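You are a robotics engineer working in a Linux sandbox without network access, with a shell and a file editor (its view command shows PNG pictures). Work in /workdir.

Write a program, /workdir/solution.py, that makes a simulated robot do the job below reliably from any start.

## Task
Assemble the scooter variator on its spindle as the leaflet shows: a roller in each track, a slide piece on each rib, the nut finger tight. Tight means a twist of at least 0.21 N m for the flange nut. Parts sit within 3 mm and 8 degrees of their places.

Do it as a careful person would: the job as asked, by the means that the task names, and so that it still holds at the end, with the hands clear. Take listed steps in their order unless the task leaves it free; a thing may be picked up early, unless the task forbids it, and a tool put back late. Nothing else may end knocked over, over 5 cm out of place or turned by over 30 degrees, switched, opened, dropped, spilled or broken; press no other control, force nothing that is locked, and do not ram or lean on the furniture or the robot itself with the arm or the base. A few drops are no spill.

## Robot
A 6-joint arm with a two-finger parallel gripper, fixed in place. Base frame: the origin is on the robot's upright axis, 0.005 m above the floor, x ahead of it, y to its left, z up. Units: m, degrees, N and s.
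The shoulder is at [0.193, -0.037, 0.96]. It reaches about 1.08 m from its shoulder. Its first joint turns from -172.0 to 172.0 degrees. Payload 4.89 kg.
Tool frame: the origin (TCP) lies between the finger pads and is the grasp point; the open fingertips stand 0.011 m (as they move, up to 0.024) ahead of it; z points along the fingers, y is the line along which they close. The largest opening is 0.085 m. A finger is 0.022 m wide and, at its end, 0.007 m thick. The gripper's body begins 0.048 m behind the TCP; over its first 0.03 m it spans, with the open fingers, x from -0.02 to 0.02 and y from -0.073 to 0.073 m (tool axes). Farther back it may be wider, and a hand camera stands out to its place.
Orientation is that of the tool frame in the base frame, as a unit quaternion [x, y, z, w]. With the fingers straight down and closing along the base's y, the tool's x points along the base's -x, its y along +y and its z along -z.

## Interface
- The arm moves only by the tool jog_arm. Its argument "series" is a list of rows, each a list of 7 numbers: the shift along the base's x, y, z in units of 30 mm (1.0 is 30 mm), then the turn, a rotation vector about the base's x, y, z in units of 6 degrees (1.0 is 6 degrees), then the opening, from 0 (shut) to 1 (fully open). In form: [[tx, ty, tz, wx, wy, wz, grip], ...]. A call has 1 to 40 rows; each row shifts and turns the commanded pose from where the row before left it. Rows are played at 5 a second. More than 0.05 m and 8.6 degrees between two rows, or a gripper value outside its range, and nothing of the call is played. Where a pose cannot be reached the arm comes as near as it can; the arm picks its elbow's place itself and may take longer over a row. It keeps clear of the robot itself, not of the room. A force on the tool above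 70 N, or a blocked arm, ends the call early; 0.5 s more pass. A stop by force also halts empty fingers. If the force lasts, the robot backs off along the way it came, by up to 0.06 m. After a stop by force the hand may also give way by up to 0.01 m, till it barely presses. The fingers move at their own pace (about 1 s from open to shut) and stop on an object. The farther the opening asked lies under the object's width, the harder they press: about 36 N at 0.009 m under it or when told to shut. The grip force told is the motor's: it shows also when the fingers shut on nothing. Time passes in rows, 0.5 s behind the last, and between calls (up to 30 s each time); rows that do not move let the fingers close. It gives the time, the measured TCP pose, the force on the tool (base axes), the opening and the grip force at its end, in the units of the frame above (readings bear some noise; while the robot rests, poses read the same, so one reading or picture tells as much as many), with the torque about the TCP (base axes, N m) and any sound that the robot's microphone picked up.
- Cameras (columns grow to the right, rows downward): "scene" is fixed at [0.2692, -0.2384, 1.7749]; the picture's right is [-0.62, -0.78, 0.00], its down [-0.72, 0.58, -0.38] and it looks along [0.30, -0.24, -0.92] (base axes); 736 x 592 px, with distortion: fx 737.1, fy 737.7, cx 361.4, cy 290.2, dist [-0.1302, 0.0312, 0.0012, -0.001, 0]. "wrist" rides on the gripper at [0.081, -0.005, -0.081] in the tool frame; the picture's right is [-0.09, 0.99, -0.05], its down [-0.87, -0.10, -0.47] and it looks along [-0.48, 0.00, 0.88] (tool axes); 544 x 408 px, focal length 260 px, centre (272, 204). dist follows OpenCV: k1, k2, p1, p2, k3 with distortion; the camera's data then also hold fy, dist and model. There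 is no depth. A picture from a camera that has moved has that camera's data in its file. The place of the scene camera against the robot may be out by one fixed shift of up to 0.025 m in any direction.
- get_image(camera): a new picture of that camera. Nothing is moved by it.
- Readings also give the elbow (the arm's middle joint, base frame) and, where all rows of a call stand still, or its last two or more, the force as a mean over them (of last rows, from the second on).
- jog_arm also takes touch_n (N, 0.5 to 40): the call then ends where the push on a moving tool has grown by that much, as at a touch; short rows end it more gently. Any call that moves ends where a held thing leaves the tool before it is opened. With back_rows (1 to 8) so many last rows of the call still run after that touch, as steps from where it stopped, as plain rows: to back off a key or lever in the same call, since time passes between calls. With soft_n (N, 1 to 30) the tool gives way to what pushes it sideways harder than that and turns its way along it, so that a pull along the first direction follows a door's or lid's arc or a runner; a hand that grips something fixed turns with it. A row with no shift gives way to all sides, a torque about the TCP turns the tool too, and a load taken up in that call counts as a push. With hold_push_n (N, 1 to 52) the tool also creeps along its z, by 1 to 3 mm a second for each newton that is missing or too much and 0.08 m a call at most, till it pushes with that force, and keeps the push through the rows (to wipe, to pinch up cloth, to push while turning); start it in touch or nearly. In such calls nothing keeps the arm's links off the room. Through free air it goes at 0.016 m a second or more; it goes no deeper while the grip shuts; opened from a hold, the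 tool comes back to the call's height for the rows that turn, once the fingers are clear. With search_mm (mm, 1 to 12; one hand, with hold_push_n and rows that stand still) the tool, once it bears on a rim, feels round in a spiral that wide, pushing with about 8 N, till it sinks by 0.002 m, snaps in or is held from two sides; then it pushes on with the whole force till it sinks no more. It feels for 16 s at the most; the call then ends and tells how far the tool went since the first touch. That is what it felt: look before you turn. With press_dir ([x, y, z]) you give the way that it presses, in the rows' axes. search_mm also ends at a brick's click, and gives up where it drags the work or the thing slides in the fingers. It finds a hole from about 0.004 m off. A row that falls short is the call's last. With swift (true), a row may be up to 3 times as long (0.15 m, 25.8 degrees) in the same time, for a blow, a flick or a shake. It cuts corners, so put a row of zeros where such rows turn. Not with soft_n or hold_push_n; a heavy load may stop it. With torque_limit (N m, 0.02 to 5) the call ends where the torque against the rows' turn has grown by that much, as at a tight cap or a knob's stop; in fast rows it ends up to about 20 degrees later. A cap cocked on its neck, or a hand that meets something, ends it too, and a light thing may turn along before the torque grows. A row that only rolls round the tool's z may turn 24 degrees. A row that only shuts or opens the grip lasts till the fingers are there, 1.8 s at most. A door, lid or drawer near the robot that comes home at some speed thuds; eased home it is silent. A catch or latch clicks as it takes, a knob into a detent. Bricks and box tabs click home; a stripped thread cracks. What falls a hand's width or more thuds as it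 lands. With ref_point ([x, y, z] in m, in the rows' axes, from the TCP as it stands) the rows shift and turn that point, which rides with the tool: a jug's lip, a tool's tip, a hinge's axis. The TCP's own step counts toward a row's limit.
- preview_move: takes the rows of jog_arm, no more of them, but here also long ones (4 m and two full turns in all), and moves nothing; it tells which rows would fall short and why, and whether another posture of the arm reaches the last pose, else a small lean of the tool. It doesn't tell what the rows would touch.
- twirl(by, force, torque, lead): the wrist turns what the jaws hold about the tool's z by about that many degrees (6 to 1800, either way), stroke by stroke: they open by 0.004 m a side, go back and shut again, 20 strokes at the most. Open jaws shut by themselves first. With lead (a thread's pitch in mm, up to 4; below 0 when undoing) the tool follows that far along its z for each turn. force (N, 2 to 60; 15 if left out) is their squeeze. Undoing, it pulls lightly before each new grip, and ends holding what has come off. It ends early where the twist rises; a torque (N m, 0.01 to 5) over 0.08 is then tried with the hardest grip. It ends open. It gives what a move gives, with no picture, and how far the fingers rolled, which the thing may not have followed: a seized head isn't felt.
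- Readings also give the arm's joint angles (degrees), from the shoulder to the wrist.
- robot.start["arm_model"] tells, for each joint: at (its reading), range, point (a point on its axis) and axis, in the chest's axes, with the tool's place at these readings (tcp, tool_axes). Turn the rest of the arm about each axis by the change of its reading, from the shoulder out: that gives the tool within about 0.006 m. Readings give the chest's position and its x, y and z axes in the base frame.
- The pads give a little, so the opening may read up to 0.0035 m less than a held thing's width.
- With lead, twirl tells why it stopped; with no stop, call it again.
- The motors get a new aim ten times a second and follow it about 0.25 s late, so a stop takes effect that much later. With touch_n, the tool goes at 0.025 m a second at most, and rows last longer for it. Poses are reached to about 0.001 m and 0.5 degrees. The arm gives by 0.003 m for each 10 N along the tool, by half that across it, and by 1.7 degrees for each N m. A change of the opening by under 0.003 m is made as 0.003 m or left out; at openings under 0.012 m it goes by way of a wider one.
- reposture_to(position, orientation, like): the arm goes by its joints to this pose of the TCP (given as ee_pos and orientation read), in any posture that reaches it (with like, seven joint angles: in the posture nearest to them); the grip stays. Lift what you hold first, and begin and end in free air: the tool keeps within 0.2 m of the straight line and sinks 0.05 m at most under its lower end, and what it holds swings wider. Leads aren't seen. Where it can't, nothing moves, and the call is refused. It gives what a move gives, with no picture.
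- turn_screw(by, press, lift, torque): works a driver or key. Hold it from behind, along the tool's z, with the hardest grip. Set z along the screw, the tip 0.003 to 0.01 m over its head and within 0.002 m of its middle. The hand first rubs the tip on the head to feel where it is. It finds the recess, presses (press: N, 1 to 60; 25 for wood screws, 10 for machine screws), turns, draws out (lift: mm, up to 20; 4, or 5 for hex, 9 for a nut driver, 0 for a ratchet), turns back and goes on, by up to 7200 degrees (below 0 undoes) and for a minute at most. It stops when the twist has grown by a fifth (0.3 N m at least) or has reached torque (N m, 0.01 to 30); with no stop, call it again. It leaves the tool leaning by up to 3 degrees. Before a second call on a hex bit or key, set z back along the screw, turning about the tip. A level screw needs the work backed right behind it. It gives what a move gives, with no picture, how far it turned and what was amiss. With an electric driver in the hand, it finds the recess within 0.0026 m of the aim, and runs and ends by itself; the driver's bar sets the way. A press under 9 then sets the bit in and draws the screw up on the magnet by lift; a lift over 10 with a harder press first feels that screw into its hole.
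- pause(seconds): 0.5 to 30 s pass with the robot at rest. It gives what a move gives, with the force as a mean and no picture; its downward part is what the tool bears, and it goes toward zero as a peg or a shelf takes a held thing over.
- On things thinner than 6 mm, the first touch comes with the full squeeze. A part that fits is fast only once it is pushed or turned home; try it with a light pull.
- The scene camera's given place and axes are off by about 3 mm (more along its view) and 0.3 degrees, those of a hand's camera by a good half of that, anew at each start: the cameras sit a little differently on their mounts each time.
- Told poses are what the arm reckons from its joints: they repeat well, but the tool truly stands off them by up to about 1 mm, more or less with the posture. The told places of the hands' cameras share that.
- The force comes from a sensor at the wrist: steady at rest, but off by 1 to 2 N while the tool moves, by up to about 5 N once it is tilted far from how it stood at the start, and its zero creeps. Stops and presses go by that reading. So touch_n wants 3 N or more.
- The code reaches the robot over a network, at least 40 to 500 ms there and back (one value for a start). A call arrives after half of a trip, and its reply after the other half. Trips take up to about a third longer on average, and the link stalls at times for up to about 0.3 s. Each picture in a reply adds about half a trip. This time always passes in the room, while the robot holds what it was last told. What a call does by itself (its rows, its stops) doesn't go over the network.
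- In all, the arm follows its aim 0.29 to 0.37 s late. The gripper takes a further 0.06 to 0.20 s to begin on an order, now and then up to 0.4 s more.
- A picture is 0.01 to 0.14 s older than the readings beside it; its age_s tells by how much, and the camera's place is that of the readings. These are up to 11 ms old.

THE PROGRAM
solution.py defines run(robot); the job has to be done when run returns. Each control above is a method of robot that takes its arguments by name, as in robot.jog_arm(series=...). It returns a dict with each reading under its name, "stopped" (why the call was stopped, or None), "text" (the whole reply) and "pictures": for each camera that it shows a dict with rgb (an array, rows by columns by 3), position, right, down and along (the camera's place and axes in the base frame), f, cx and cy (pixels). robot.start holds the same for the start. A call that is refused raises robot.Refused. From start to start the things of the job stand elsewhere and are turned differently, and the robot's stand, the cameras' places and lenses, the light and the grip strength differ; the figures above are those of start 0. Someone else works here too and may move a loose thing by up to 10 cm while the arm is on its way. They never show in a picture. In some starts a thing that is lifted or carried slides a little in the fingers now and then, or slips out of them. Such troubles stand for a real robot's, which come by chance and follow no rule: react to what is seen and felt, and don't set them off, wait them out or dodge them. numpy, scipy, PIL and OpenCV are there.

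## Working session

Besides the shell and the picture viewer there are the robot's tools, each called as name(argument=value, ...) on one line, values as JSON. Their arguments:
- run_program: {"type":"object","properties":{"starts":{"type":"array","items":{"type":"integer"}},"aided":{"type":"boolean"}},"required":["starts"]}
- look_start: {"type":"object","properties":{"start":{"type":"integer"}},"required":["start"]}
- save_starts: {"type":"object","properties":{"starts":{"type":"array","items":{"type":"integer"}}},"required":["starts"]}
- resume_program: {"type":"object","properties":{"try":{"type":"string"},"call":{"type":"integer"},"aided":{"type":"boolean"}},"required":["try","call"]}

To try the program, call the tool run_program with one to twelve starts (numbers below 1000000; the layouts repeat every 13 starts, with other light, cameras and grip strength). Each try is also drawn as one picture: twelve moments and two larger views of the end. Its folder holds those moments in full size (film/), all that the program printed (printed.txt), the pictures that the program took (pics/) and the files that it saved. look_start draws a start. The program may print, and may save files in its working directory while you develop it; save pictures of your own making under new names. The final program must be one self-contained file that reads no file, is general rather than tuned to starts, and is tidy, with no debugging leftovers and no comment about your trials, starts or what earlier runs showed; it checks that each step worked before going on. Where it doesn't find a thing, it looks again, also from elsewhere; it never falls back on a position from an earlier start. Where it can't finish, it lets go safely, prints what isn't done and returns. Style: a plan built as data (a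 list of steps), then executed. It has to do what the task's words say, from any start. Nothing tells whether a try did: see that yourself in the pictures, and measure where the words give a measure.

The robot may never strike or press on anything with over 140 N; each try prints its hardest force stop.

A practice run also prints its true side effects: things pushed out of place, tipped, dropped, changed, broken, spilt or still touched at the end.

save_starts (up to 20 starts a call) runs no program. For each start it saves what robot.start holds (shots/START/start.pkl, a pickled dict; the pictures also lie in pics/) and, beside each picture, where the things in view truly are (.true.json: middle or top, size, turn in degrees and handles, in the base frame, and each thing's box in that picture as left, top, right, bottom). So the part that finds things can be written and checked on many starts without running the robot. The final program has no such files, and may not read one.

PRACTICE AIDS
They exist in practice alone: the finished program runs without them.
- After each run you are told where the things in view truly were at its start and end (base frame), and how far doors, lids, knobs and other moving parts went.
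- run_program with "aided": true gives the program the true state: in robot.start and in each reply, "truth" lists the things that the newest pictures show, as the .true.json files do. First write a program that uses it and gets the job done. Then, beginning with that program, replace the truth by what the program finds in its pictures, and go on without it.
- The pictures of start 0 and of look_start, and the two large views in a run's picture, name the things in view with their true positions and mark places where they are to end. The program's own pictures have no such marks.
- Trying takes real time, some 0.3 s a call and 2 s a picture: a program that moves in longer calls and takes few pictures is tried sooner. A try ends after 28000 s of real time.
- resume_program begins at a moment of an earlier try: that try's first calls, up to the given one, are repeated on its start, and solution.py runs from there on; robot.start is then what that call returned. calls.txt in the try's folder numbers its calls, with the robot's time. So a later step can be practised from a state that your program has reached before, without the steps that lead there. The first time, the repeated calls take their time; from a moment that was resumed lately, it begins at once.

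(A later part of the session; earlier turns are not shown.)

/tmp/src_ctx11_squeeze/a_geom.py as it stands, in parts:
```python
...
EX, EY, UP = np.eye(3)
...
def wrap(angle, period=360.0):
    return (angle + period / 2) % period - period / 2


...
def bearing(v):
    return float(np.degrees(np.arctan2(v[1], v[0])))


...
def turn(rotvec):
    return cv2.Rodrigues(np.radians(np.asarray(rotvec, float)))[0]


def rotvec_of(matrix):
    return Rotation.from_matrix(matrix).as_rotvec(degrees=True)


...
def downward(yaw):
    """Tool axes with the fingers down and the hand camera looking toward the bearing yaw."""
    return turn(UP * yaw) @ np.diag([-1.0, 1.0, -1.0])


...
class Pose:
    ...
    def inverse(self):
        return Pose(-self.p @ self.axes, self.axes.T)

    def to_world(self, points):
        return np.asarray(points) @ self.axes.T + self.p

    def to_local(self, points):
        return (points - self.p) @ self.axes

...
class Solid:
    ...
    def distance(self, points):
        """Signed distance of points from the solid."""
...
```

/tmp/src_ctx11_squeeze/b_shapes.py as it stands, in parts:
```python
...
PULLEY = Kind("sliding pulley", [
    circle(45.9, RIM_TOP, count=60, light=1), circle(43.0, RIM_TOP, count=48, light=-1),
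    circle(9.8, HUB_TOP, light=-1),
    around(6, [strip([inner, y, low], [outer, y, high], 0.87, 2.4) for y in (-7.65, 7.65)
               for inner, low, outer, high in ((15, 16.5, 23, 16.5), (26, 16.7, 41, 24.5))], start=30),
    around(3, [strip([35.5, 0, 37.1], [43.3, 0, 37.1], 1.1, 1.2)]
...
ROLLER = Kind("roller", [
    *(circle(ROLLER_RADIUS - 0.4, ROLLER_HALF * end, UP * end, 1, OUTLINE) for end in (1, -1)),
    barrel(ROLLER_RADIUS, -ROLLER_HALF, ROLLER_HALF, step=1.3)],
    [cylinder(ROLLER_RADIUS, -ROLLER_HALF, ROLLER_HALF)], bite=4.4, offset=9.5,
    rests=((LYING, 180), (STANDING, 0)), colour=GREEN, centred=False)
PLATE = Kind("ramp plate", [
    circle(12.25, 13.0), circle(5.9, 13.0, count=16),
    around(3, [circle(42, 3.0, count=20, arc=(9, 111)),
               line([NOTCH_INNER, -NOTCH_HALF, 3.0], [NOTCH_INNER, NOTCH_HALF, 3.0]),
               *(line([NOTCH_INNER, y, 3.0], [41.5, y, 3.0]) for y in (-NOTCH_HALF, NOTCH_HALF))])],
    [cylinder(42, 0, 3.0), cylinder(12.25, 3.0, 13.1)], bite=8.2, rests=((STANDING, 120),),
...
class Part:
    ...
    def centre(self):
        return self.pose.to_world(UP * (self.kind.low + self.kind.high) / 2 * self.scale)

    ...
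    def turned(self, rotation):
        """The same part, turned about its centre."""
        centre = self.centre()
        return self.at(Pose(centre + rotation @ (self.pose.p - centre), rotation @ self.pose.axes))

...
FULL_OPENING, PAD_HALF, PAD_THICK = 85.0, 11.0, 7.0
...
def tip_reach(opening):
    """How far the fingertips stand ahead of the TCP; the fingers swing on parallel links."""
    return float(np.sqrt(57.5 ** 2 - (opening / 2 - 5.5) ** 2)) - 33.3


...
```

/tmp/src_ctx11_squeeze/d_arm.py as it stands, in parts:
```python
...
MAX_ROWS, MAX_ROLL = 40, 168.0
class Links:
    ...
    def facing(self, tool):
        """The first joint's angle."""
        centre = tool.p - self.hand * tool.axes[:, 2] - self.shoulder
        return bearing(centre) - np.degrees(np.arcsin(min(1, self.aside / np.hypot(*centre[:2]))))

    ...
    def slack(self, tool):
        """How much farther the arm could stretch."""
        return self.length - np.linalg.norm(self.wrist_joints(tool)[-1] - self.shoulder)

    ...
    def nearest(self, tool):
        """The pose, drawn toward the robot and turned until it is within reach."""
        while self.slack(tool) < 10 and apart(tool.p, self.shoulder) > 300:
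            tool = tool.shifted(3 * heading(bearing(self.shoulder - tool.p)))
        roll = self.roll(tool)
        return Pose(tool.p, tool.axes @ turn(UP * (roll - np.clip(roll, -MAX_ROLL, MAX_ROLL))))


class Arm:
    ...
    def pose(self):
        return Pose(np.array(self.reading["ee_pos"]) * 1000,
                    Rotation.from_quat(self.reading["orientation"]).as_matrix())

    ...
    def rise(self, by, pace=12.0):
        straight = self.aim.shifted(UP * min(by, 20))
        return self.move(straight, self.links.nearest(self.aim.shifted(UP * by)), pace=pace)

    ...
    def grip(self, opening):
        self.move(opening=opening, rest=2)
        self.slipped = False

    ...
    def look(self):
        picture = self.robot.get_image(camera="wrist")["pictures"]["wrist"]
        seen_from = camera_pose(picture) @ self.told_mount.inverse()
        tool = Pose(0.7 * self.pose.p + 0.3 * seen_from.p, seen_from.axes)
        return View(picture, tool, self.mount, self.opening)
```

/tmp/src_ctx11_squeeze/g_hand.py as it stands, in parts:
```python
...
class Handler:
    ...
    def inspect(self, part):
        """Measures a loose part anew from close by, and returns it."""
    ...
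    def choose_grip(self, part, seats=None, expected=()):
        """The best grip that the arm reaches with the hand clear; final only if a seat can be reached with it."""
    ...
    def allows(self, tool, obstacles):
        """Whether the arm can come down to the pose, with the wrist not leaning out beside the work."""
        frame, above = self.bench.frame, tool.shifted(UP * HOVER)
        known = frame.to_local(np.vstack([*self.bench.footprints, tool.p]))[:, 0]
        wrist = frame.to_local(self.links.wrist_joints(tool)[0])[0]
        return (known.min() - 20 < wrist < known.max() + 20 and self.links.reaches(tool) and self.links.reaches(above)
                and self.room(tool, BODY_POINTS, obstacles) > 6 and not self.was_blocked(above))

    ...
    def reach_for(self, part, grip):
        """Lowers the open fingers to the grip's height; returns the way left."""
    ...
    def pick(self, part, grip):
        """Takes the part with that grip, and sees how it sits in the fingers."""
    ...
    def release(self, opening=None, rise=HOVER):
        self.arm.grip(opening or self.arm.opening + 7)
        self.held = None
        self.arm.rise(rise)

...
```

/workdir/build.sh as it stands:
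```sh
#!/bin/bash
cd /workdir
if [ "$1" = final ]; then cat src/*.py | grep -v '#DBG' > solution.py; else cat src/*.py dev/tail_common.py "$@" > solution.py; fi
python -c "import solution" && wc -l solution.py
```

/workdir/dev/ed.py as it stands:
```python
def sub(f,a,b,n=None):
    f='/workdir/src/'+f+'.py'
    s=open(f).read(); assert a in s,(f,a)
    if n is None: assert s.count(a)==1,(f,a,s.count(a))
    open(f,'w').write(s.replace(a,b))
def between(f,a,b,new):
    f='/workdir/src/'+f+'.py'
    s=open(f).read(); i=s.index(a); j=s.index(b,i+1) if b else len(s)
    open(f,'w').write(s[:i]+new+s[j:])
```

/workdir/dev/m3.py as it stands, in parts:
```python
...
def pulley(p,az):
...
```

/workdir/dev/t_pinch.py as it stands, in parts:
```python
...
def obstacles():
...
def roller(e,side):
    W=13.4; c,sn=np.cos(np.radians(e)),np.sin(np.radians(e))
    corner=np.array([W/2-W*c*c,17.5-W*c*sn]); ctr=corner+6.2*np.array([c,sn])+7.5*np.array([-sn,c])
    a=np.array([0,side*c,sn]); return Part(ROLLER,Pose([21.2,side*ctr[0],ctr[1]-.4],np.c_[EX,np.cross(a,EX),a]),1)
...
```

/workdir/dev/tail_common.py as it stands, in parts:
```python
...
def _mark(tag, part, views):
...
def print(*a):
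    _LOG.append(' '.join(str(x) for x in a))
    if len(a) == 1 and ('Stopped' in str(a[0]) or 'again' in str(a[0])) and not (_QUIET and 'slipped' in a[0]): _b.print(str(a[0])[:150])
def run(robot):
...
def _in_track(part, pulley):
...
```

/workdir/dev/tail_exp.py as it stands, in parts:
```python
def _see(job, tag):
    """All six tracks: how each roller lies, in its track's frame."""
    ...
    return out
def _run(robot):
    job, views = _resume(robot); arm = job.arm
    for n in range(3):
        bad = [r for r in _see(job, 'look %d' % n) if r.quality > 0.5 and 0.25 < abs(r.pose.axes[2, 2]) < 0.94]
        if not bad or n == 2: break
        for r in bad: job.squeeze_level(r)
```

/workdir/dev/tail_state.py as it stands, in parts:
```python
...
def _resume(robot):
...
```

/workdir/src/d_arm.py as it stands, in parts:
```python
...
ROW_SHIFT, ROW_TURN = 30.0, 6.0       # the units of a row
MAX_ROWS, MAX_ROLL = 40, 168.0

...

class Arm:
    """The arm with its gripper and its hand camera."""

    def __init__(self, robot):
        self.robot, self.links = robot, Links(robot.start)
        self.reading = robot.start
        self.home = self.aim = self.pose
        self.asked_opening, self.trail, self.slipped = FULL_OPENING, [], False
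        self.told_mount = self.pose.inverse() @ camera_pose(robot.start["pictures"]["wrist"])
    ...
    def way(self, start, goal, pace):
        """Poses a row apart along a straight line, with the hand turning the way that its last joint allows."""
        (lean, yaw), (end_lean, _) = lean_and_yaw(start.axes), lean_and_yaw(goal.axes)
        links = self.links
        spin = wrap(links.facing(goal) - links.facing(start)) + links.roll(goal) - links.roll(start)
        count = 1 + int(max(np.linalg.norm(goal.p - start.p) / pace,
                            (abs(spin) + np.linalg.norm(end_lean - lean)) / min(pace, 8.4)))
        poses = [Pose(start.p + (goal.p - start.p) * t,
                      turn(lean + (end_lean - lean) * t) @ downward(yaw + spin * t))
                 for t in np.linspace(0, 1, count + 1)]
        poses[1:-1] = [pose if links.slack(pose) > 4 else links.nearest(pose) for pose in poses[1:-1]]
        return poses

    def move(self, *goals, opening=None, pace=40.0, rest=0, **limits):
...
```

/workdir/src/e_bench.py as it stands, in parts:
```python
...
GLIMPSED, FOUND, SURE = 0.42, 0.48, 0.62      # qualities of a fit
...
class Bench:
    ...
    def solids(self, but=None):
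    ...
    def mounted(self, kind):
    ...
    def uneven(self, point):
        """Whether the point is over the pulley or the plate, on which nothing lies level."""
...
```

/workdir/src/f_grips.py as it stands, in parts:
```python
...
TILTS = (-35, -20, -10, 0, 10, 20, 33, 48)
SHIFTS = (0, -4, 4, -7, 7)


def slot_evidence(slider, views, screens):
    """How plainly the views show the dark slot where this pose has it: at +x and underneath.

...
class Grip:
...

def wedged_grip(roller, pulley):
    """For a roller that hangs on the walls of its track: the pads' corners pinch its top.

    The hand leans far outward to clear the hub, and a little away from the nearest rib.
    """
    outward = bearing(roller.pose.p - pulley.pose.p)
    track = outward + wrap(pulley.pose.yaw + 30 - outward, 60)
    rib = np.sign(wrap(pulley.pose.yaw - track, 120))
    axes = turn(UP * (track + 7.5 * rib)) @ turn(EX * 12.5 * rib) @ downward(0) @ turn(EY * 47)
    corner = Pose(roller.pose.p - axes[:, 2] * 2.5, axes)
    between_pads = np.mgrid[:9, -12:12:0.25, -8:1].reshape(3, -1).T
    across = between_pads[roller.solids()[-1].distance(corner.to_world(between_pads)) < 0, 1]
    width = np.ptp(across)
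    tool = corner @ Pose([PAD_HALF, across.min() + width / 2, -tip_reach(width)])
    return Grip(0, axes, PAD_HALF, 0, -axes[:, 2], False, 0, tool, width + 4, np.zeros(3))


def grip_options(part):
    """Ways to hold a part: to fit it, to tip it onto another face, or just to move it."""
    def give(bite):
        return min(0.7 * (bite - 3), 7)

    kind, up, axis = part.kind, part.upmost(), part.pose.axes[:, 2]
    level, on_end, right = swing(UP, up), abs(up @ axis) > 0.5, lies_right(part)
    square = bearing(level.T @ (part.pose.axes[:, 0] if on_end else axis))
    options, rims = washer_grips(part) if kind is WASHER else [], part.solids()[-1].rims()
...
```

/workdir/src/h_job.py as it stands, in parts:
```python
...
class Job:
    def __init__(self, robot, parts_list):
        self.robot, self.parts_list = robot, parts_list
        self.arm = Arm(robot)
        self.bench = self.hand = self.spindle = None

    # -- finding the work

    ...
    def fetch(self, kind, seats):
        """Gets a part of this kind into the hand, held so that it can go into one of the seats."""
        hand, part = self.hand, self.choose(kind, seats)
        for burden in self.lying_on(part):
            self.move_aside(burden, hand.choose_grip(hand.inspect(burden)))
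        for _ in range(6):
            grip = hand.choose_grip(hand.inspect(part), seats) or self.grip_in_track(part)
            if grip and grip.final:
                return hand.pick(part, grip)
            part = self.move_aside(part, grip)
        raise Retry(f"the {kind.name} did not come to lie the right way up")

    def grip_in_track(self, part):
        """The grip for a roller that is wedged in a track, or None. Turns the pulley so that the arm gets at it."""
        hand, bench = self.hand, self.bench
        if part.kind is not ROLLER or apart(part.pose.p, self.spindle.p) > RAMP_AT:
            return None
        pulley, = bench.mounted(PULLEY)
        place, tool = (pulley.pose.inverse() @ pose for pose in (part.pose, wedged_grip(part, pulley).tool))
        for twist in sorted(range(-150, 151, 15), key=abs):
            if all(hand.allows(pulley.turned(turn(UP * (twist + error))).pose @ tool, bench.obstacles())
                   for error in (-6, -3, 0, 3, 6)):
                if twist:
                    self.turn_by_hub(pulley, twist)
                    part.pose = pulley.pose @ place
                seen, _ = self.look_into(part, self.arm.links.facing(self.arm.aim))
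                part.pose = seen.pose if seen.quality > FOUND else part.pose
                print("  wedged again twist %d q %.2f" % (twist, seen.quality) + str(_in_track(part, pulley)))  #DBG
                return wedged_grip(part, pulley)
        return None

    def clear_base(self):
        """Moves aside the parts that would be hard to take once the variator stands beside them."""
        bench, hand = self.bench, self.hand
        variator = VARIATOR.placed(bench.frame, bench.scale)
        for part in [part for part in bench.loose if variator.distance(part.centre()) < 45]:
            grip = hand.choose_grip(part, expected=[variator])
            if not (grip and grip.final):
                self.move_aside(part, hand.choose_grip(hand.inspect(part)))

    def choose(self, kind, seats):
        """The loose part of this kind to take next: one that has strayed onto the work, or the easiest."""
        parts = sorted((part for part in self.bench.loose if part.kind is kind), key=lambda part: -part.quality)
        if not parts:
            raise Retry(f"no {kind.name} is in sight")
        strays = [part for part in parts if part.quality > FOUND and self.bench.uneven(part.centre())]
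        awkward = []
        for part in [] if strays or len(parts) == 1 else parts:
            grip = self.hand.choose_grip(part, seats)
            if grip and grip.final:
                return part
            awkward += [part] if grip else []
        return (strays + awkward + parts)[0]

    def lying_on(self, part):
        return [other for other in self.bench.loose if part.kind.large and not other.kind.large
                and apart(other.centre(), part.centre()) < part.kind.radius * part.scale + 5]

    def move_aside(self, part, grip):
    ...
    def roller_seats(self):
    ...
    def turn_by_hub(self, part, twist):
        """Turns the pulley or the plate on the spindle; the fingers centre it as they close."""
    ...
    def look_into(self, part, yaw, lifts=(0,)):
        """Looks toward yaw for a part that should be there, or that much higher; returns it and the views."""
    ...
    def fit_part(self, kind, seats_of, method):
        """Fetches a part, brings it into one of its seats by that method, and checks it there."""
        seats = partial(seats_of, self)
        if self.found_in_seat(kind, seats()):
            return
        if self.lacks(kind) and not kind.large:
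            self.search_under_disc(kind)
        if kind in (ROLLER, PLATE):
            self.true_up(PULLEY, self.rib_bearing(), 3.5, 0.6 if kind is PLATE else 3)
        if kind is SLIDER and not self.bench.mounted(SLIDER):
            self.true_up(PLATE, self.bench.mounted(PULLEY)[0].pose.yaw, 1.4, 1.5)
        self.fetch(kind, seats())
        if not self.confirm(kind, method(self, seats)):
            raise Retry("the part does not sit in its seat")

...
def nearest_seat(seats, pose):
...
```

```bash
cd /workdir/dev && cat > e2.py <<'EOF'
from ed import *
between('f_grips','def wedged_grip','def grip_options','''def wedged_grips(roller, pulley):
    """Grips for a roller that hangs on the walls of its track: the pads' corners pinch its top.

    The hand leans far outward to clear the hub, and a little away from the nearest rib.
    A grip costs the more, the more the roller tapers upward between the pads.
    """
    outward = bearing(roller.pose.p - pulley.pose.p)
    track = outward + wrap(pulley.pose.yaw + 30 - outward, 60)
    rib = np.sign(wrap(pulley.pose.yaw - track, 120))
    between_pads, grips = np.mgrid[:9:0.5, -12:12:0.2, -8:0.1:0.5].reshape(3, -1).T, []
    for yaw, lean, tilt, x, z in WEDGED_PINCHES:
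        axes = turn(UP * (track + yaw * rib)) @ turn(EX * lean * rib) @ downward(0) @ turn(EY * tilt)
        corner = Pose(roller.pose.p + axes @ [x, 0, z], axes)
        held, above = (between_pads[roller.solids()[-1].distance(corner.to_world(between_pads) + UP * by) < 0, 1]
                       for by in (0, 2))
        width = np.ptp(held)
        tool = corner @ Pose([PAD_HALF, held.min() + width / 2, -tip_reach(width)])
        grips.append(Grip(width - np.ptp(above), axes, 0, 0, -axes[:, 2], False, 0, tool, width + 3.5, np.zeros(3)))
    return grips


''')
sub('f_grips','''SHIFTS = (0, -4, 4, -7, 7)
''','''SHIFTS = (0, -4, 4, -7, 7)
# How the fingers fit into a track: the hand's yaw, sideways lean and tilt against the track,
# and x and z of the pads' lower corners from the roller's middle.
WEDGED_PINCHES = ((9, 15, 46, 0, -1.7), (16, 12.5, 38, -2.5, -0.4), (14, 18, 38, -1.8, -2.3))
''')
between('h_job','''    def grip_in_track''','''    def clear_base''','''    def is_wedged(self, part):
        """Whether the part is a roller that has sunk askew into a track."""
        return part.kind is ROLLER and np.linalg.norm(nearest_seat(self.roller_seats(), part.pose).p - part.pose.p) < 4.5

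    def grip_wedged(self, roller):
        """The firmest grip on a wedged roller among those tried least. Turns the pulley so that the arm gets at it."""
        hand, obstacles, (pulley,) = self.hand, self.bench.obstacles(), self.bench.mounted(PULLEY)
        costs = [grip.cost + 3 * self.pinches[number] for number, grip in enumerate(wedged_grips(roller, pulley))]
        best = int(np.argmin(costs))
        self.pinches[best] += 1
        place, tool = (pulley.pose.inverse() @ pose for pose in (roller.pose, wedged_grips(roller, pulley)[best].tool))
        for twist in sorted(range(-150, 151, 15), key=abs):
            if all(hand.allows(pulley.turned(turn(UP * (twist + by))).pose @ tool, obstacles) for by in (-6, 0, 6)):
                if twist:
                    self.turn_by_hub(pulley, twist)
                    roller.pose = pulley.pose @ place
                seen, _ = self.look_into(roller, self.arm.links.facing(self.arm.aim))
                roller.pose = seen.pose if seen.quality > FOUND else roller.pose
                print("  wedged twist %d pinch %d" % (twist, best), np.array(costs), _in_track(roller, pulley))  #DBG
                return wedged_grips(roller, pulley)[best]
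        return None

''')
sub('h_job','''            grip = hand.choose_grip(hand.inspect(part), seats) or self.grip_in_track(part)
''','''            grip = self.grip_wedged(part) if self.is_wedged(hand.inspect(part)) else hand.choose_grip(part, seats)
''')
sub('h_job','''        self.bench = self.hand = self.spindle = None
''','''        self.bench = self.hand = self.spindle = None
        self.pinches = Counter()      # how often each grip for a wedged roller has been tried in vain
''')
sub('h_job','''            part = self.move_aside(part, grip)
''','''            part = self.move_aside(part, grip)
            self.pinches.clear()
''')
sub('h_job','''        strays = [part for part in parts if part.quality > FOUND and self.bench.uneven(part.centre())]
        awkward = []
''','''        strays, awkward = self.strays(kind), []
''')
sub('h_job','''    def lying_on(self''','''    def strays(self, kind):
        return [part for part in self.bench.loose
                if part.kind is kind and part.quality > FOUND and self.bench.uneven(part.centre())]

    def lying_on(self''')
sub('h_job','''        if kind in (ROLLER, PLATE):
''','''        if kind in (ROLLER, PLATE) and not self.strays(ROLLER):
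''')
sub('d_arm','''        poses[1:-1] = [pose if links.slack(pose) > 4 else links.nearest(pose) for pose in poses[1:-1]]
        return poses
''','''        poses[1:-1] = [pose if links.slack(pose) > 4 else links.nearest(pose) for pose in poses[1:-1]]
        return poses[:1] + [pose for a, b in zip(poses, poses[1:]) for pose in in_rows(a, b)]
''')
sub('d_arm','''class Arm:''','''def in_rows(a, b):
    """The poses after a up to b, as few as the longest row allows."""
    shift, twist = b.p - a.p, rotvec_of(b.axes @ a.axes.T)
    count = 1 + int(max(np.linalg.norm(shift) / LONGEST_SHIFT, np.linalg.norm(twist) / LONGEST_TURN))
    return [Pose(a.p + shift * t, turn(twist * t) @ a.axes) for t in np.arange(1, count) / count] + [b]


class Arm:''')
sub('d_arm','''MAX_ROWS, MAX_ROLL''','''LONGEST_SHIFT, LONGEST_TURN = 48.0, 8.5
MAX_ROWS, MAX_ROLL''')
EOF
python e2.py && cat > wl.sh <<'EOF'
#!/bin/bash
for d in /workdir/runs/$1_start*; do echo == $d; grep -A2000 -m1 DROP $d/log.txt | grep -E "DROP|wedged|^pick.*False|width.*for|set down|trying|Error|tight|^Stopped" | grep -v "slipped\|did not close" | sed 's/roller . into a track: the//; s/; trying again//; s/pick roller final False.*roll/ roll/; s/ before.*//; s/set down.*/SET/; s/DROP \(.\).*/\nDROP \1/' | cut -c1-100 | tr -s ' ' | tr '\n' '|' | sed 's/||/\n/g; s/| wedged/\n   wedged/g'; echo; done
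EOF
chmod +x wl.sh; sed -i "s/not (_QUIET and 'slipped' in a\[0\])/not (_QUIET and 'again' in a[0])/" tail_common.py; cd .. && ./build.sh dev/tail_wedge.py
```

```text
2342 solution.py
```

run_program(starts=[150,143,148], aided=true)

```text
start 150: the program ran to its end; ended at 1983 s after 878 calls; force stops 0; side effects: none; picture: runs/059_start150/film.png
truly, at the start (base frame, m): steel drive bush middle [0.684, 0.228, 0.751], turned -46.0 degrees; sliding pulley middle [0.73, 0.341, 0.754], turned 169.0 degrees; green roller middle [0.62, 0.099, 0.742], turned -2.0 degrees; green roller middle [0.818, 0.015, 0.752], turned -10.0 degrees; green roller middle [0.656, -0.16, 0.742], turned -165.0 degrees; green roller middle [0.835, 0.293, 0.742], turned 35.0 degrees; green roller middle [0.92, 0.195, 0.742], turned 1.0 degrees; green roller middle [0.865, 0.216, 0.748], turned 18.0 degrees; gold ramp plate middle [0.84, 0.358, 0.741], turned -30.0 degrees; white slide piece middle [0.656, 0.259, 0.742], turned 134.0 degrees; white slide piece middle [0.663, -0.104, 0.742], turned -94.0 degrees; white slide piece middle [0.656, 0.147, 0.742], turned -94.0 degrees; black thrust washer middle [0.782, 0.046, 0.748], turned -114.0 degrees; flange nut middle [0.692, 0.186, 0.74], turned -144.0 degrees
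truly, at the end (base frame, m): steel drive bush middle [0.812, 0.191, 0.79], turned -47.0 degrees; sliding pulley middle [0.813, 0.192, 0.793], turned 140.0 degrees; green roller middle [0.793, 0.184, 0.793], turned 20.0 degrees; green roller middle [0.818, 0.015, 0.752], turned -10.0 degrees; green roller middle [0.808, 0.169, 0.792], turned 80.0 degrees; green roller middle [0.795, 0.206, 0.792], turned 140.0 degrees; green roller middle [0.836, 0.201, 0.796], turned -58.0 degrees; green roller middle [0.865, 0.216, 0.748], turned 18.0 degrees; gold ramp plate middle [0.84, 0.358, 0.741], turned -30.0 degrees; white slide piece middle [0.656, 0.259, 0.742], turned 134.0 degrees; white slide piece middle [0.663, -0.104, 0.742], turned -94.0 degrees; white slide piece middle [0.656, 0.147, 0.742], turned -94.0 degrees; black thrust washer middle [0.782, 0.046, 0.748], turned -114.0 degrees; flange nut middle [0.692, 0.186, 0.74], turned -144.0 degrees; scooter variator leaflet middle [1.065, 0.114, 0.857], turned -95.0 degrees
Stopped: 7 attempts came to nothing

start 143: the program ran to its end; ended at 1826 s after 851 calls; force stops 0; side effects: none; picture: runs/059_start143/film.png
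truly, at the start (base frame, m): steel drive bush middle [0.586, -0.378, 0.752], turned -45.0 degrees; sliding pulley middle [0.801, -0.302, 0.754], turned -142.0 degrees; green roller middle [0.571, -0.734, 0.743], turned 92.0 degrees; green roller middle [0.581, -0.429, 0.741], turned 68.0 degrees; green roller middle [0.639, -0.581, 0.743], turned -100.0 degrees; green roller middle [0.735, -0.324, 0.743], turned 19.0 degrees; green roller middle [0.464, -0.704, 0.743], turned 125.0 degrees; green roller middle [0.693, -0.295, 0.743], turned -176.0 degrees; gold ramp plate middle [0.845, -0.398, 0.742], turned -64.0 degrees; white slide piece middle [0.737, -0.534, 0.743], turned 177.0 degrees; white slide piece middle [0.662, -0.313, 0.743], turned 65.0 degrees; white slide piece middle [0.648, -0.28, 0.743], turned -17.0 degrees; black thrust washer middle [0.513, -0.529, 0.748], turned -158.0 degrees; flange nut middle [0.519, -0.37, 0.741], turned -50.0 degrees
truly, at the end (base frame, m): steel drive bush middle [0.693, -0.441, 0.79], turned -23.0 degrees; sliding pulley middle [0.694, -0.44, 0.793], turned -111.0 degrees; green roller middle [0.571, -0.734, 0.743], turned 92.0 degrees; green roller middle [0.581, -0.429, 0.741], turned 68.0 degrees; green roller middle [0.686, -0.46, 0.794], turned 82.0 degrees; green roller middle [0.702, -0.42, 0.793], turned 69.0 degrees; green roller middle [0.681, -0.423, 0.793], turned -51.0 degrees; green roller middle [0.672, -0.444, 0.793], turned -173.0 degrees; gold ramp plate middle [0.845, -0.398, 0.742], turned -64.0 degrees; white slide piece middle [0.737, -0.534, 0.743], turned 177.0 degrees; white slide piece middle [0.662, -0.313, 0.743], turned 65.0 degrees; white slide piece middle [0.648, -0.28, 0.743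], turned -17.0 degrees; black thrust washer middle [0.513, -0.529, 0.748], turned -158.0 degrees; flange nut middle [0.519, -0.37, 0.741], turned -50.0 degrees; scooter variator leaflet middle [0.844, -0.647, 0.875], turned -142.0 degrees
Stopped: 7 attempts came to nothing

start 148: the program ran to its end; ended at 2385 s after 1157 calls; force stops 0; side effects: va roller3 was dropped, not set down; picture: runs/059_start148/film.png
truly, at the start (base frame, m): steel drive bush middle [0.72, 0.281, 0.751], turned -45.0 degrees; sliding pulley middle [0.784, 0.385, 0.753], turned -64.0 degrees; green roller middle [0.848, 0.114, 0.742], turned 0.0 degrees; green roller middle [0.804, 0.148, 0.742], turned 11.0 degrees; green roller middle [0.945, -0.092, 0.742], turned 176.0 degrees; green roller middle [0.942, 0.216, 0.747], turned 133.0 degrees; green roller middle [0.976, -0.026, 0.742], turned 4.0 degrees; green roller middle [0.825, 0.027, 0.752], turned 23.0 degrees; gold ramp plate middle [0.959, 0.374, 0.741], turned -95.0 degrees; white slide piece middle [0.794, 0.196, 0.742], turned 25.0 degrees; white slide piece middle [0.716, 0.192, 0.742], turned -86.0 degrees; white slide piece middle [0.811, 0.07, 0.752], turned 38.0 degrees; black thrust washer middle [0.875, 0.041, 0.747], turned -117.0 degrees; flange nut middle [0.855, 0.3, 0.74], turned 28.0 degrees
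truly, at the end (base frame, m): steel drive bush middle [0.888, 0.203, 0.789], turned -134.0 degrees; sliding pulley middle [0.888, 0.203, 0.792], turned -164.0 degrees; green roller middle [0.908, 0.21, 0.791], turned 18.0 degrees; green roller middle [0.872, 0.218, 0.792], turned 137.0 degrees; green roller middle [0.866, 0.197, 0.792], turned -164.0 degrees; green roller middle [0.807, 0.323, 0.74], turned -126.0 degrees; green roller middle [0.893, 0.224, 0.792], turned 76.0 degrees; green roller middle [0.883, 0.182, 0.793], turned 112.0 degrees; gold ramp plate middle [0.959, 0.374, 0.741], turned -95.0 degrees; white slide piece middle [0.794, 0.196, 0.742], turned 25.0 degrees; white slide piece middle [0.716, 0.192, 0.742], turned -86.0 degrees; white slide piece middle [0.811, 0.07, 0.752], turned 38.0 degrees; black thrust washer middle [0.875, 0.041, 0.747], turned -117.0 degrees; flange nut middle [0.855, 0.3, 0.74], turned 28.0 degrees; scooter variator leaflet middle [1.153, 0.121, 0.862], turned -87.0 degrees
Stopped: 7 attempts came to nothing
```

```bash
cd /workdir && dev/wl.sh 059
```

```text
== /workdir/runs/059_start143
|DROP 1
   wedged twist 0 pinch 1 [1.2 1. 1.2] [21.09 0.95 21.01 -0.04 -0.56 0.83]| roll -64 open 20.7 tips 54.5 | width 0.0 for 18.4, left 1.0
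   wedged twist 0 pinch 2 [4.2 4.2 2. ] [21.16 0.79 19.56 -0.03 -0.69 0.72]| roll -51 open 20.3 tips 53.2 | left 0.4 width 15.1 view 78 q 0.50| SET| roll 73 open 23.0 tips 1.5 | left -0.1 width 15.1 view 81 q 0.29| SET| left -0.3 width 12.4 view 84 q 0.69| left 0.1 width 12.4 view 92 q 0.67
DROP 2
   wedged twist 15 pinch 2 [1.2 1.4 1. ] [21.23 -0.69 20.77 -0.05 0.72 0.69]| roll -151 open 18.5 tips 54.5 | left 0.4 width 13.2 view 112 q 0.42| SET| roll -1 open 23.0 tips 1.4 | left -0.6 width 15.1 view 117 q 0.66| SET| left 0.2 width 12.4 view 120 q 0.72| left 0.1 width 12.4 view 128 q 0.77
DROP 3
   wedged twist 0 pinch 0 [0.8 1.2 1. ] [21.38 -0.5 19.24 -0.03 0.77 0.63]| roll 51 open 18.5 tips 54.3 | left 1.2 width 13.2 view 146 q 0.26| SET| left -0.5 width 12.4 view 149 q 0.71| left -0.2 width 12.4 view 155 q 0.78
DROP 4
   wedged twist 0 pinch 1 [1. 1. 1.] [21.39 0.46 19.86 -0.06 -0.66 0.75]| roll -65 open 21.9 tips 53.3 | width 0.0 for 19.1, left 2.1
   wedged twist 0 pinch 2 [4. 4. 2.6] [21.02 0.48 19.92 0. -0.71 0.7 ]| roll -57 open 20.3 tips 53.5 | width 0.0 for 19.1, left 2.2
   wedged twist 0 pinch 0 [1.8 4.2 4.4] [21.44 0.78 19.16 -0.06 -0.66 0.75]| roll -59 open 20.3 tips 54.1 | width 0.0 for 19.0, left 1.0
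   wedged twist 0 pinch 1 [7. 4. 5.4] [21.09 0.43 19.94 0.02 -0.69 0.72]| roll -52 open 22.5 tips 53.3 | width 0.0 for 19.4, left 2.1
   wedged twist 0 pinch 2 [7. 7.2 5.6] [21.08 0.34 21.13 0.12 -0.76 0.64]| roll -42 open 20.5 tips 54.8 | fingers met something on the way down
   wedged twist -15 pinch 0 [7.2 7.4 8.6] [20.96 0.39 21. 0.13 -0.75 0.65]| roll -46 open 20.9 tips 56.0 | width 0.0 for 19.4, left -0.0|Stopped: 7 attempts came to nothing|Not done: roller 4 into a track; roller 5 into a track; roller 6 into a track; count the rollers; ra|
== /workdir/runs/059_start148
|DROP 1
   wedged twist 0 pinch 1 [1. 0.8 1. ] [21.45 0.51 21.69 -0.02 -0.64 0.76]| roll 152 open 21.7 tips 55.2 | left 0.3 width 18.0 view 55 q 0.45| left 0.0 width 12.4 view 64 q 0.71| left 0.5 width 12.4 view 72 q 0.66
DROP 2| left -0.2 width 12.4 view 87 q 0.54
DROP 3
   wedged twist -45 pinch 2 [2.4 4.2 1.4] [21.26 -0.07 19.73 -0.04 -0.67 0.74]| roll -95 open 20.1 tips 53.5 | left 1.3 width 14.8 view 112 q 0.31| SET| roll 6 open 23.0 tips 1.8 | left 0.5 width 15.2 view 116 q 0.66| SET| left -0.4 width 12.4 view 119 q 0.78| left -0.4 width 12.4 view 128 q 0.65
DROP 4| roller lies where the fingers cannot take it| roller lies where the fingers cannot take it
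   wedged twist -45 pinch 1 [1. 0.4 0.6] [23.43 0.57 21.63 0.9 0.25 0.36]| roll -53 open 18.7 tips 55.6 | width 0.0 for 15.8, left -0.9| roll -87 open 23.0 tips 4.3 | left -0.6 width 15.2 view 225 q 0.66| SET| left -0.6 width 12.4 view 230 q 0.75| roller lies where the fingers cannot take it
   wedged twist -45 pinch 1 [1. 0.2 0.6] [23.03 1.16 22.26 0.85 0.35 0.39]| roll -56 open 19.5 tips 56.2 | width 0.0 for 17.1, left 0.9
   wedged twist -60 pinch 0 [1.8 3.6 1.8] [22.65 1.17 22.85 0.69 0.47 0.55]| roll -102 open 20.5 tips 58.4 | width 0.0 for 19.2, left 0.4
   wedged twist 0 pinch 2 [4.2 4.2 1. ] [21.27 -0.61 21.2 -0.1 0.7 0.71]| roll -116 open 18.7 tips 55.1 | fingers met something on the way down
   wedged twist -15 pinch 2 [4.6 4.4 4.4] [21.16 -0.87 20.27 -0.07 0.7 0.71]| roll -116 open 18.9 tips 54.1 | fingers met something on the way down
   wedged twist -15 pinch 1 [4.4 4.2 7.4] [21.12 -0.3 20.98 -0.06 0.63 0.77]| roll -117 open 21.5 tips 54.5 | fingers met something on the way down
   wedged twist -15 pinch 0 [6.2 8. 8.8] [21.12 -0.15 21.28 -0.07 0.61 0.79]| roll -110 open 19.7 tips 56.4 | width 0.8 for 19.1, left 0.3|Stopped: 7 attempts came to nothing|Not done: roller 5 into a track; roller 6 into a track; count the rollers; ramp plate over the ribs;|
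== /workdir/runs/059_start150
|DROP 1
   wedged twist 15 pinch 2 [1.2 1.2 1. ] [20.25 -0.17 20.71 -1. -0.01 0.05]| roll -159 open 19.3 tips 56.0 | left -0.2 width 15.2 view 53 q 0.56| SET| roll 1 open 23.2 tips 1.8 | left 0.2 width 15.6 view 56 q 0.73| SET| left 0.8 width 12.9 view 59 q 0.69| left -0.4 width 12.9 view 67 q 0.71
DROP 2| roll 124 open 20.2 tips 62.6 | left 0.3 width 15.2 view 77 q 0.77| SET| left -0.2 width 12.9 view 82 q 0.77| left -0.2 width 12.9 view 88 q 0.73
DROP 3
   wedged twist 15 pinch 1 [1.2 0.8 1. ] [21.71 0.46 21.1 -0.05 -0.63 0.78]| roll -168 open 21.7 tips 55.9 | width 0.0 for 19.2, left 0.9
   wedged twist 15 pinch 2 [4.2 3.8 1.8] [21.68 0.87 21.41 -0.03 -0.78 0.63]| roll -168 open 21.3 tips 56.3 | width 0.0 for 19.7, left 0.1
   wedged twist 15 pinch 1 [3.8 3.4 5.4] [22.05 0.91 20.89 -0.07 -0.82 0.57]| roll -169 open 23.1 tips 55.6 | left 1.1 width 18.2 view 161 q 0.72| SET| left 0.2 width 12.9 view 166 q 0.74| left 0.2 width 12.9 view 191 q 0.78
DROP 4| roller lies where the fingers cannot take it| roller lies where the fingers cannot take it| roller lies where the fingers cannot take it| roller lies where the fingers cannot take it| roller lies where the fingers cannot take it| roller lies where the fingers cannot take it|Stopped: 7 attempts came to nothing|Not done: roller 4 into a track; roller 5 into a track; roller 6 into a track; count the rollers; ra|
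```

```bash
cd /workdir && python - <<'EOF'
s=open('dev/tail_exp.py').read()
s=s[:s.index('def _run')]+'''
def _true(job, r):
    t = min((x for x in job.arm.reading['truth'] if x['name'] == 'green roller'), key=lambda x: np.linalg.norm(np.array(x['centre']) * 1000 - r.pose.p))
    return t['centre'], t['yaw'], t['tilt']
def _run(robot):
    job, views = _resume(robot); arm, hand = job.arm, job.hand; pulley, = job.bench.mounted(PULLEY)
    bad = [r for r in _see(job, 'look') if r.quality > 0.5 and 0.25 < abs(r.pose.axes[2, 2]) < 0.94]
    for r, k in zip(bad, (0, 2)):
        r.pose.p[2] = pulley.pose.p[2] + 20.6
        g = wedged_grips(r, pulley)[k]
        if not hand.allows(g.tool, job.bench.obstacles()): _b.print('no'); continue
        _b.print('left %.1f' % hand.reach_for(r, g), g.tool.to_local(arm.pose.p))
        for o in g.opening - np.arange(0, 13, 3.1):
            arm.grip(o); v = arm.look(); _mark('p', r, [v])
            _b.print(v.index, '%.1f %.1f' % (o, arm.opening), g.tool.to_local(arm.pose.p), arm.reading['ft_force'], _true(job, r))
        arm.rise(6); _b.print('up %.1f' % arm.opening); arm.rise(-5); hand.release(g.opening)
'''
open('dev/tail_exp.py','w').write(s)
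EOF
./build.sh dev/tail_state.py dev/tail_exp.py; cat dev/marks.py
```

```text
2375 solution.py
from lib import *
KINDS={k.name:k for k in (BUSH,PULLEY,ROLLER,PLATE,SLIDER,WASHER,NUT,BASE)}
def marks(d): return [(m[0],Part(KINDS[m[1]],Pose(m[2],m[3]),m[4],m[5]),m[6]) for m in d['marks']]
if __name__=='__main__':
    ims=[]; Z=int(os.environ.get('Z',260))
    for a in sys.argv[1:]:
        if 'start' in a: d=load(a); continue
        a=a.split('-')
        for i in range(int(a[0]),int(a[-1])+1):
            ms=[m for m in marks(d) if i in m[2]]
            if ms:
                tag,p,_=ms[0]; ims.append(overlay(p,d['views'][i],Z,margin=8 if p.kind.large else int(os.environ.get("M",30)),text=f'{i} {tag} {p.quality:.2f}'))
            else: ims.append(cv2.putText(cv2.resize(d['views'][i].rgb[...,::-1],(Z,Z*3//4)),str(i),(3,14),0,0.45,(0,255,255),1))
    mont(ims,min(5,len(ims)),'v/a.png')
```

resume_program(try="041_start143", call=391, aided=true)

```text
start 143: the program ran to its end; ended at 899 s after 37 calls; force stops 0; side effects: none; picture: runs/060_start143/film.png
truly, at the start (base frame, m): steel drive bush middle [0.586, -0.378, 0.752], turned -45.0 degrees; sliding pulley middle [0.801, -0.302, 0.754], turned -142.0 degrees; green roller middle [0.571, -0.734, 0.743], turned 92.0 degrees; green roller middle [0.581, -0.429, 0.741], turned 68.0 degrees; green roller middle [0.639, -0.581, 0.743], turned -100.0 degrees; green roller middle [0.735, -0.324, 0.743], turned 19.0 degrees; green roller middle [0.464, -0.704, 0.743], turned 125.0 degrees; green roller middle [0.693, -0.295, 0.743], turned -176.0 degrees; gold ramp plate middle [0.845, -0.398, 0.742], turned -64.0 degrees; white slide piece middle [0.737, -0.534, 0.743],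 turned 177.0 degrees; white slide piece middle [0.662, -0.313, 0.743], turned 65.0 degrees; white slide piece middle [0.648, -0.28, 0.743], turned -17.0 degrees; black thrust washer middle [0.513, -0.529, 0.748], turned -158.0 degrees; flange nut middle [0.519, -0.37, 0.741], turned -50.0 degrees
truly, at the end (base frame, m): steel drive bush middle [0.693, -0.441, 0.79], turned -53.0 degrees; sliding pulley middle [0.693, -0.441, 0.793], turned -142.0 degrees; green roller middle [0.673, -0.432, 0.793], turned 158.0 degrees; green roller middle [0.714, -0.449, 0.793], turned 158.0 degrees; green roller middle [0.696, -0.462, 0.793], turned 98.0 degrees; green roller middle [0.71, -0.428, 0.793], turned 38.0 degrees; green roller middle [0.676, -0.454, 0.793], turned -142.0 degrees; green roller middle [0.691, -0.419, 0.794], turned 103.0 degrees; gold ramp plate middle [0.845, -0.398, 0.742], turned -64.0 degrees; white slide piece middle [0.737, -0.534, 0.743], turned 177.0 degrees; white slide piece middle [0.662, -0.313, 0.743], turned 65.0 degrees; black thrust washer middle [0.513, -0.529, 0.748], turned -158.0 degrees; flange nut middle [0.519, -0.37, 0.741], turned -50.0 degrees; scooter variator leaflet middle [0.844, -0.647, 0.875], turned -142.0 degrees
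look 6 track 98 q 0.74 [21.57 -0.41 20.76] [-0.06  0.67  0.74]
left 1.0 [ 0.86  0.33 -0.43]
8 19.1 19.2 [ 0.79  0.3  -0.37] [0.7, 0.1, 2.5] ([0.691, -0.42, 0.794], 103.0, 49)
9 16.0 16.1 [-0.08 -0.25  0.16] [-0.5, 0.2, 0.2] ([0.691, -0.42, 0.794], 103.0, 49)
10 12.9 13.7 [ 0.75 -0.07 -1.  ] [-0.2, 0.5, 3.3] ([0.691, -0.42, 0.794], 103.0, 39)
11 9.8 13.7 [ 0.59 -0.03 -1.15] [0.1, 0.3, 2.8] ([0.691, -0.419, 0.795], 102.0, 33)
12 6.7 13.7 [ 0.69 -0.1  -1.21] [0.1, 0.3, 2.6] ([0.691, -0.419, 0.795], 102.0, 32)
up 13.2
```

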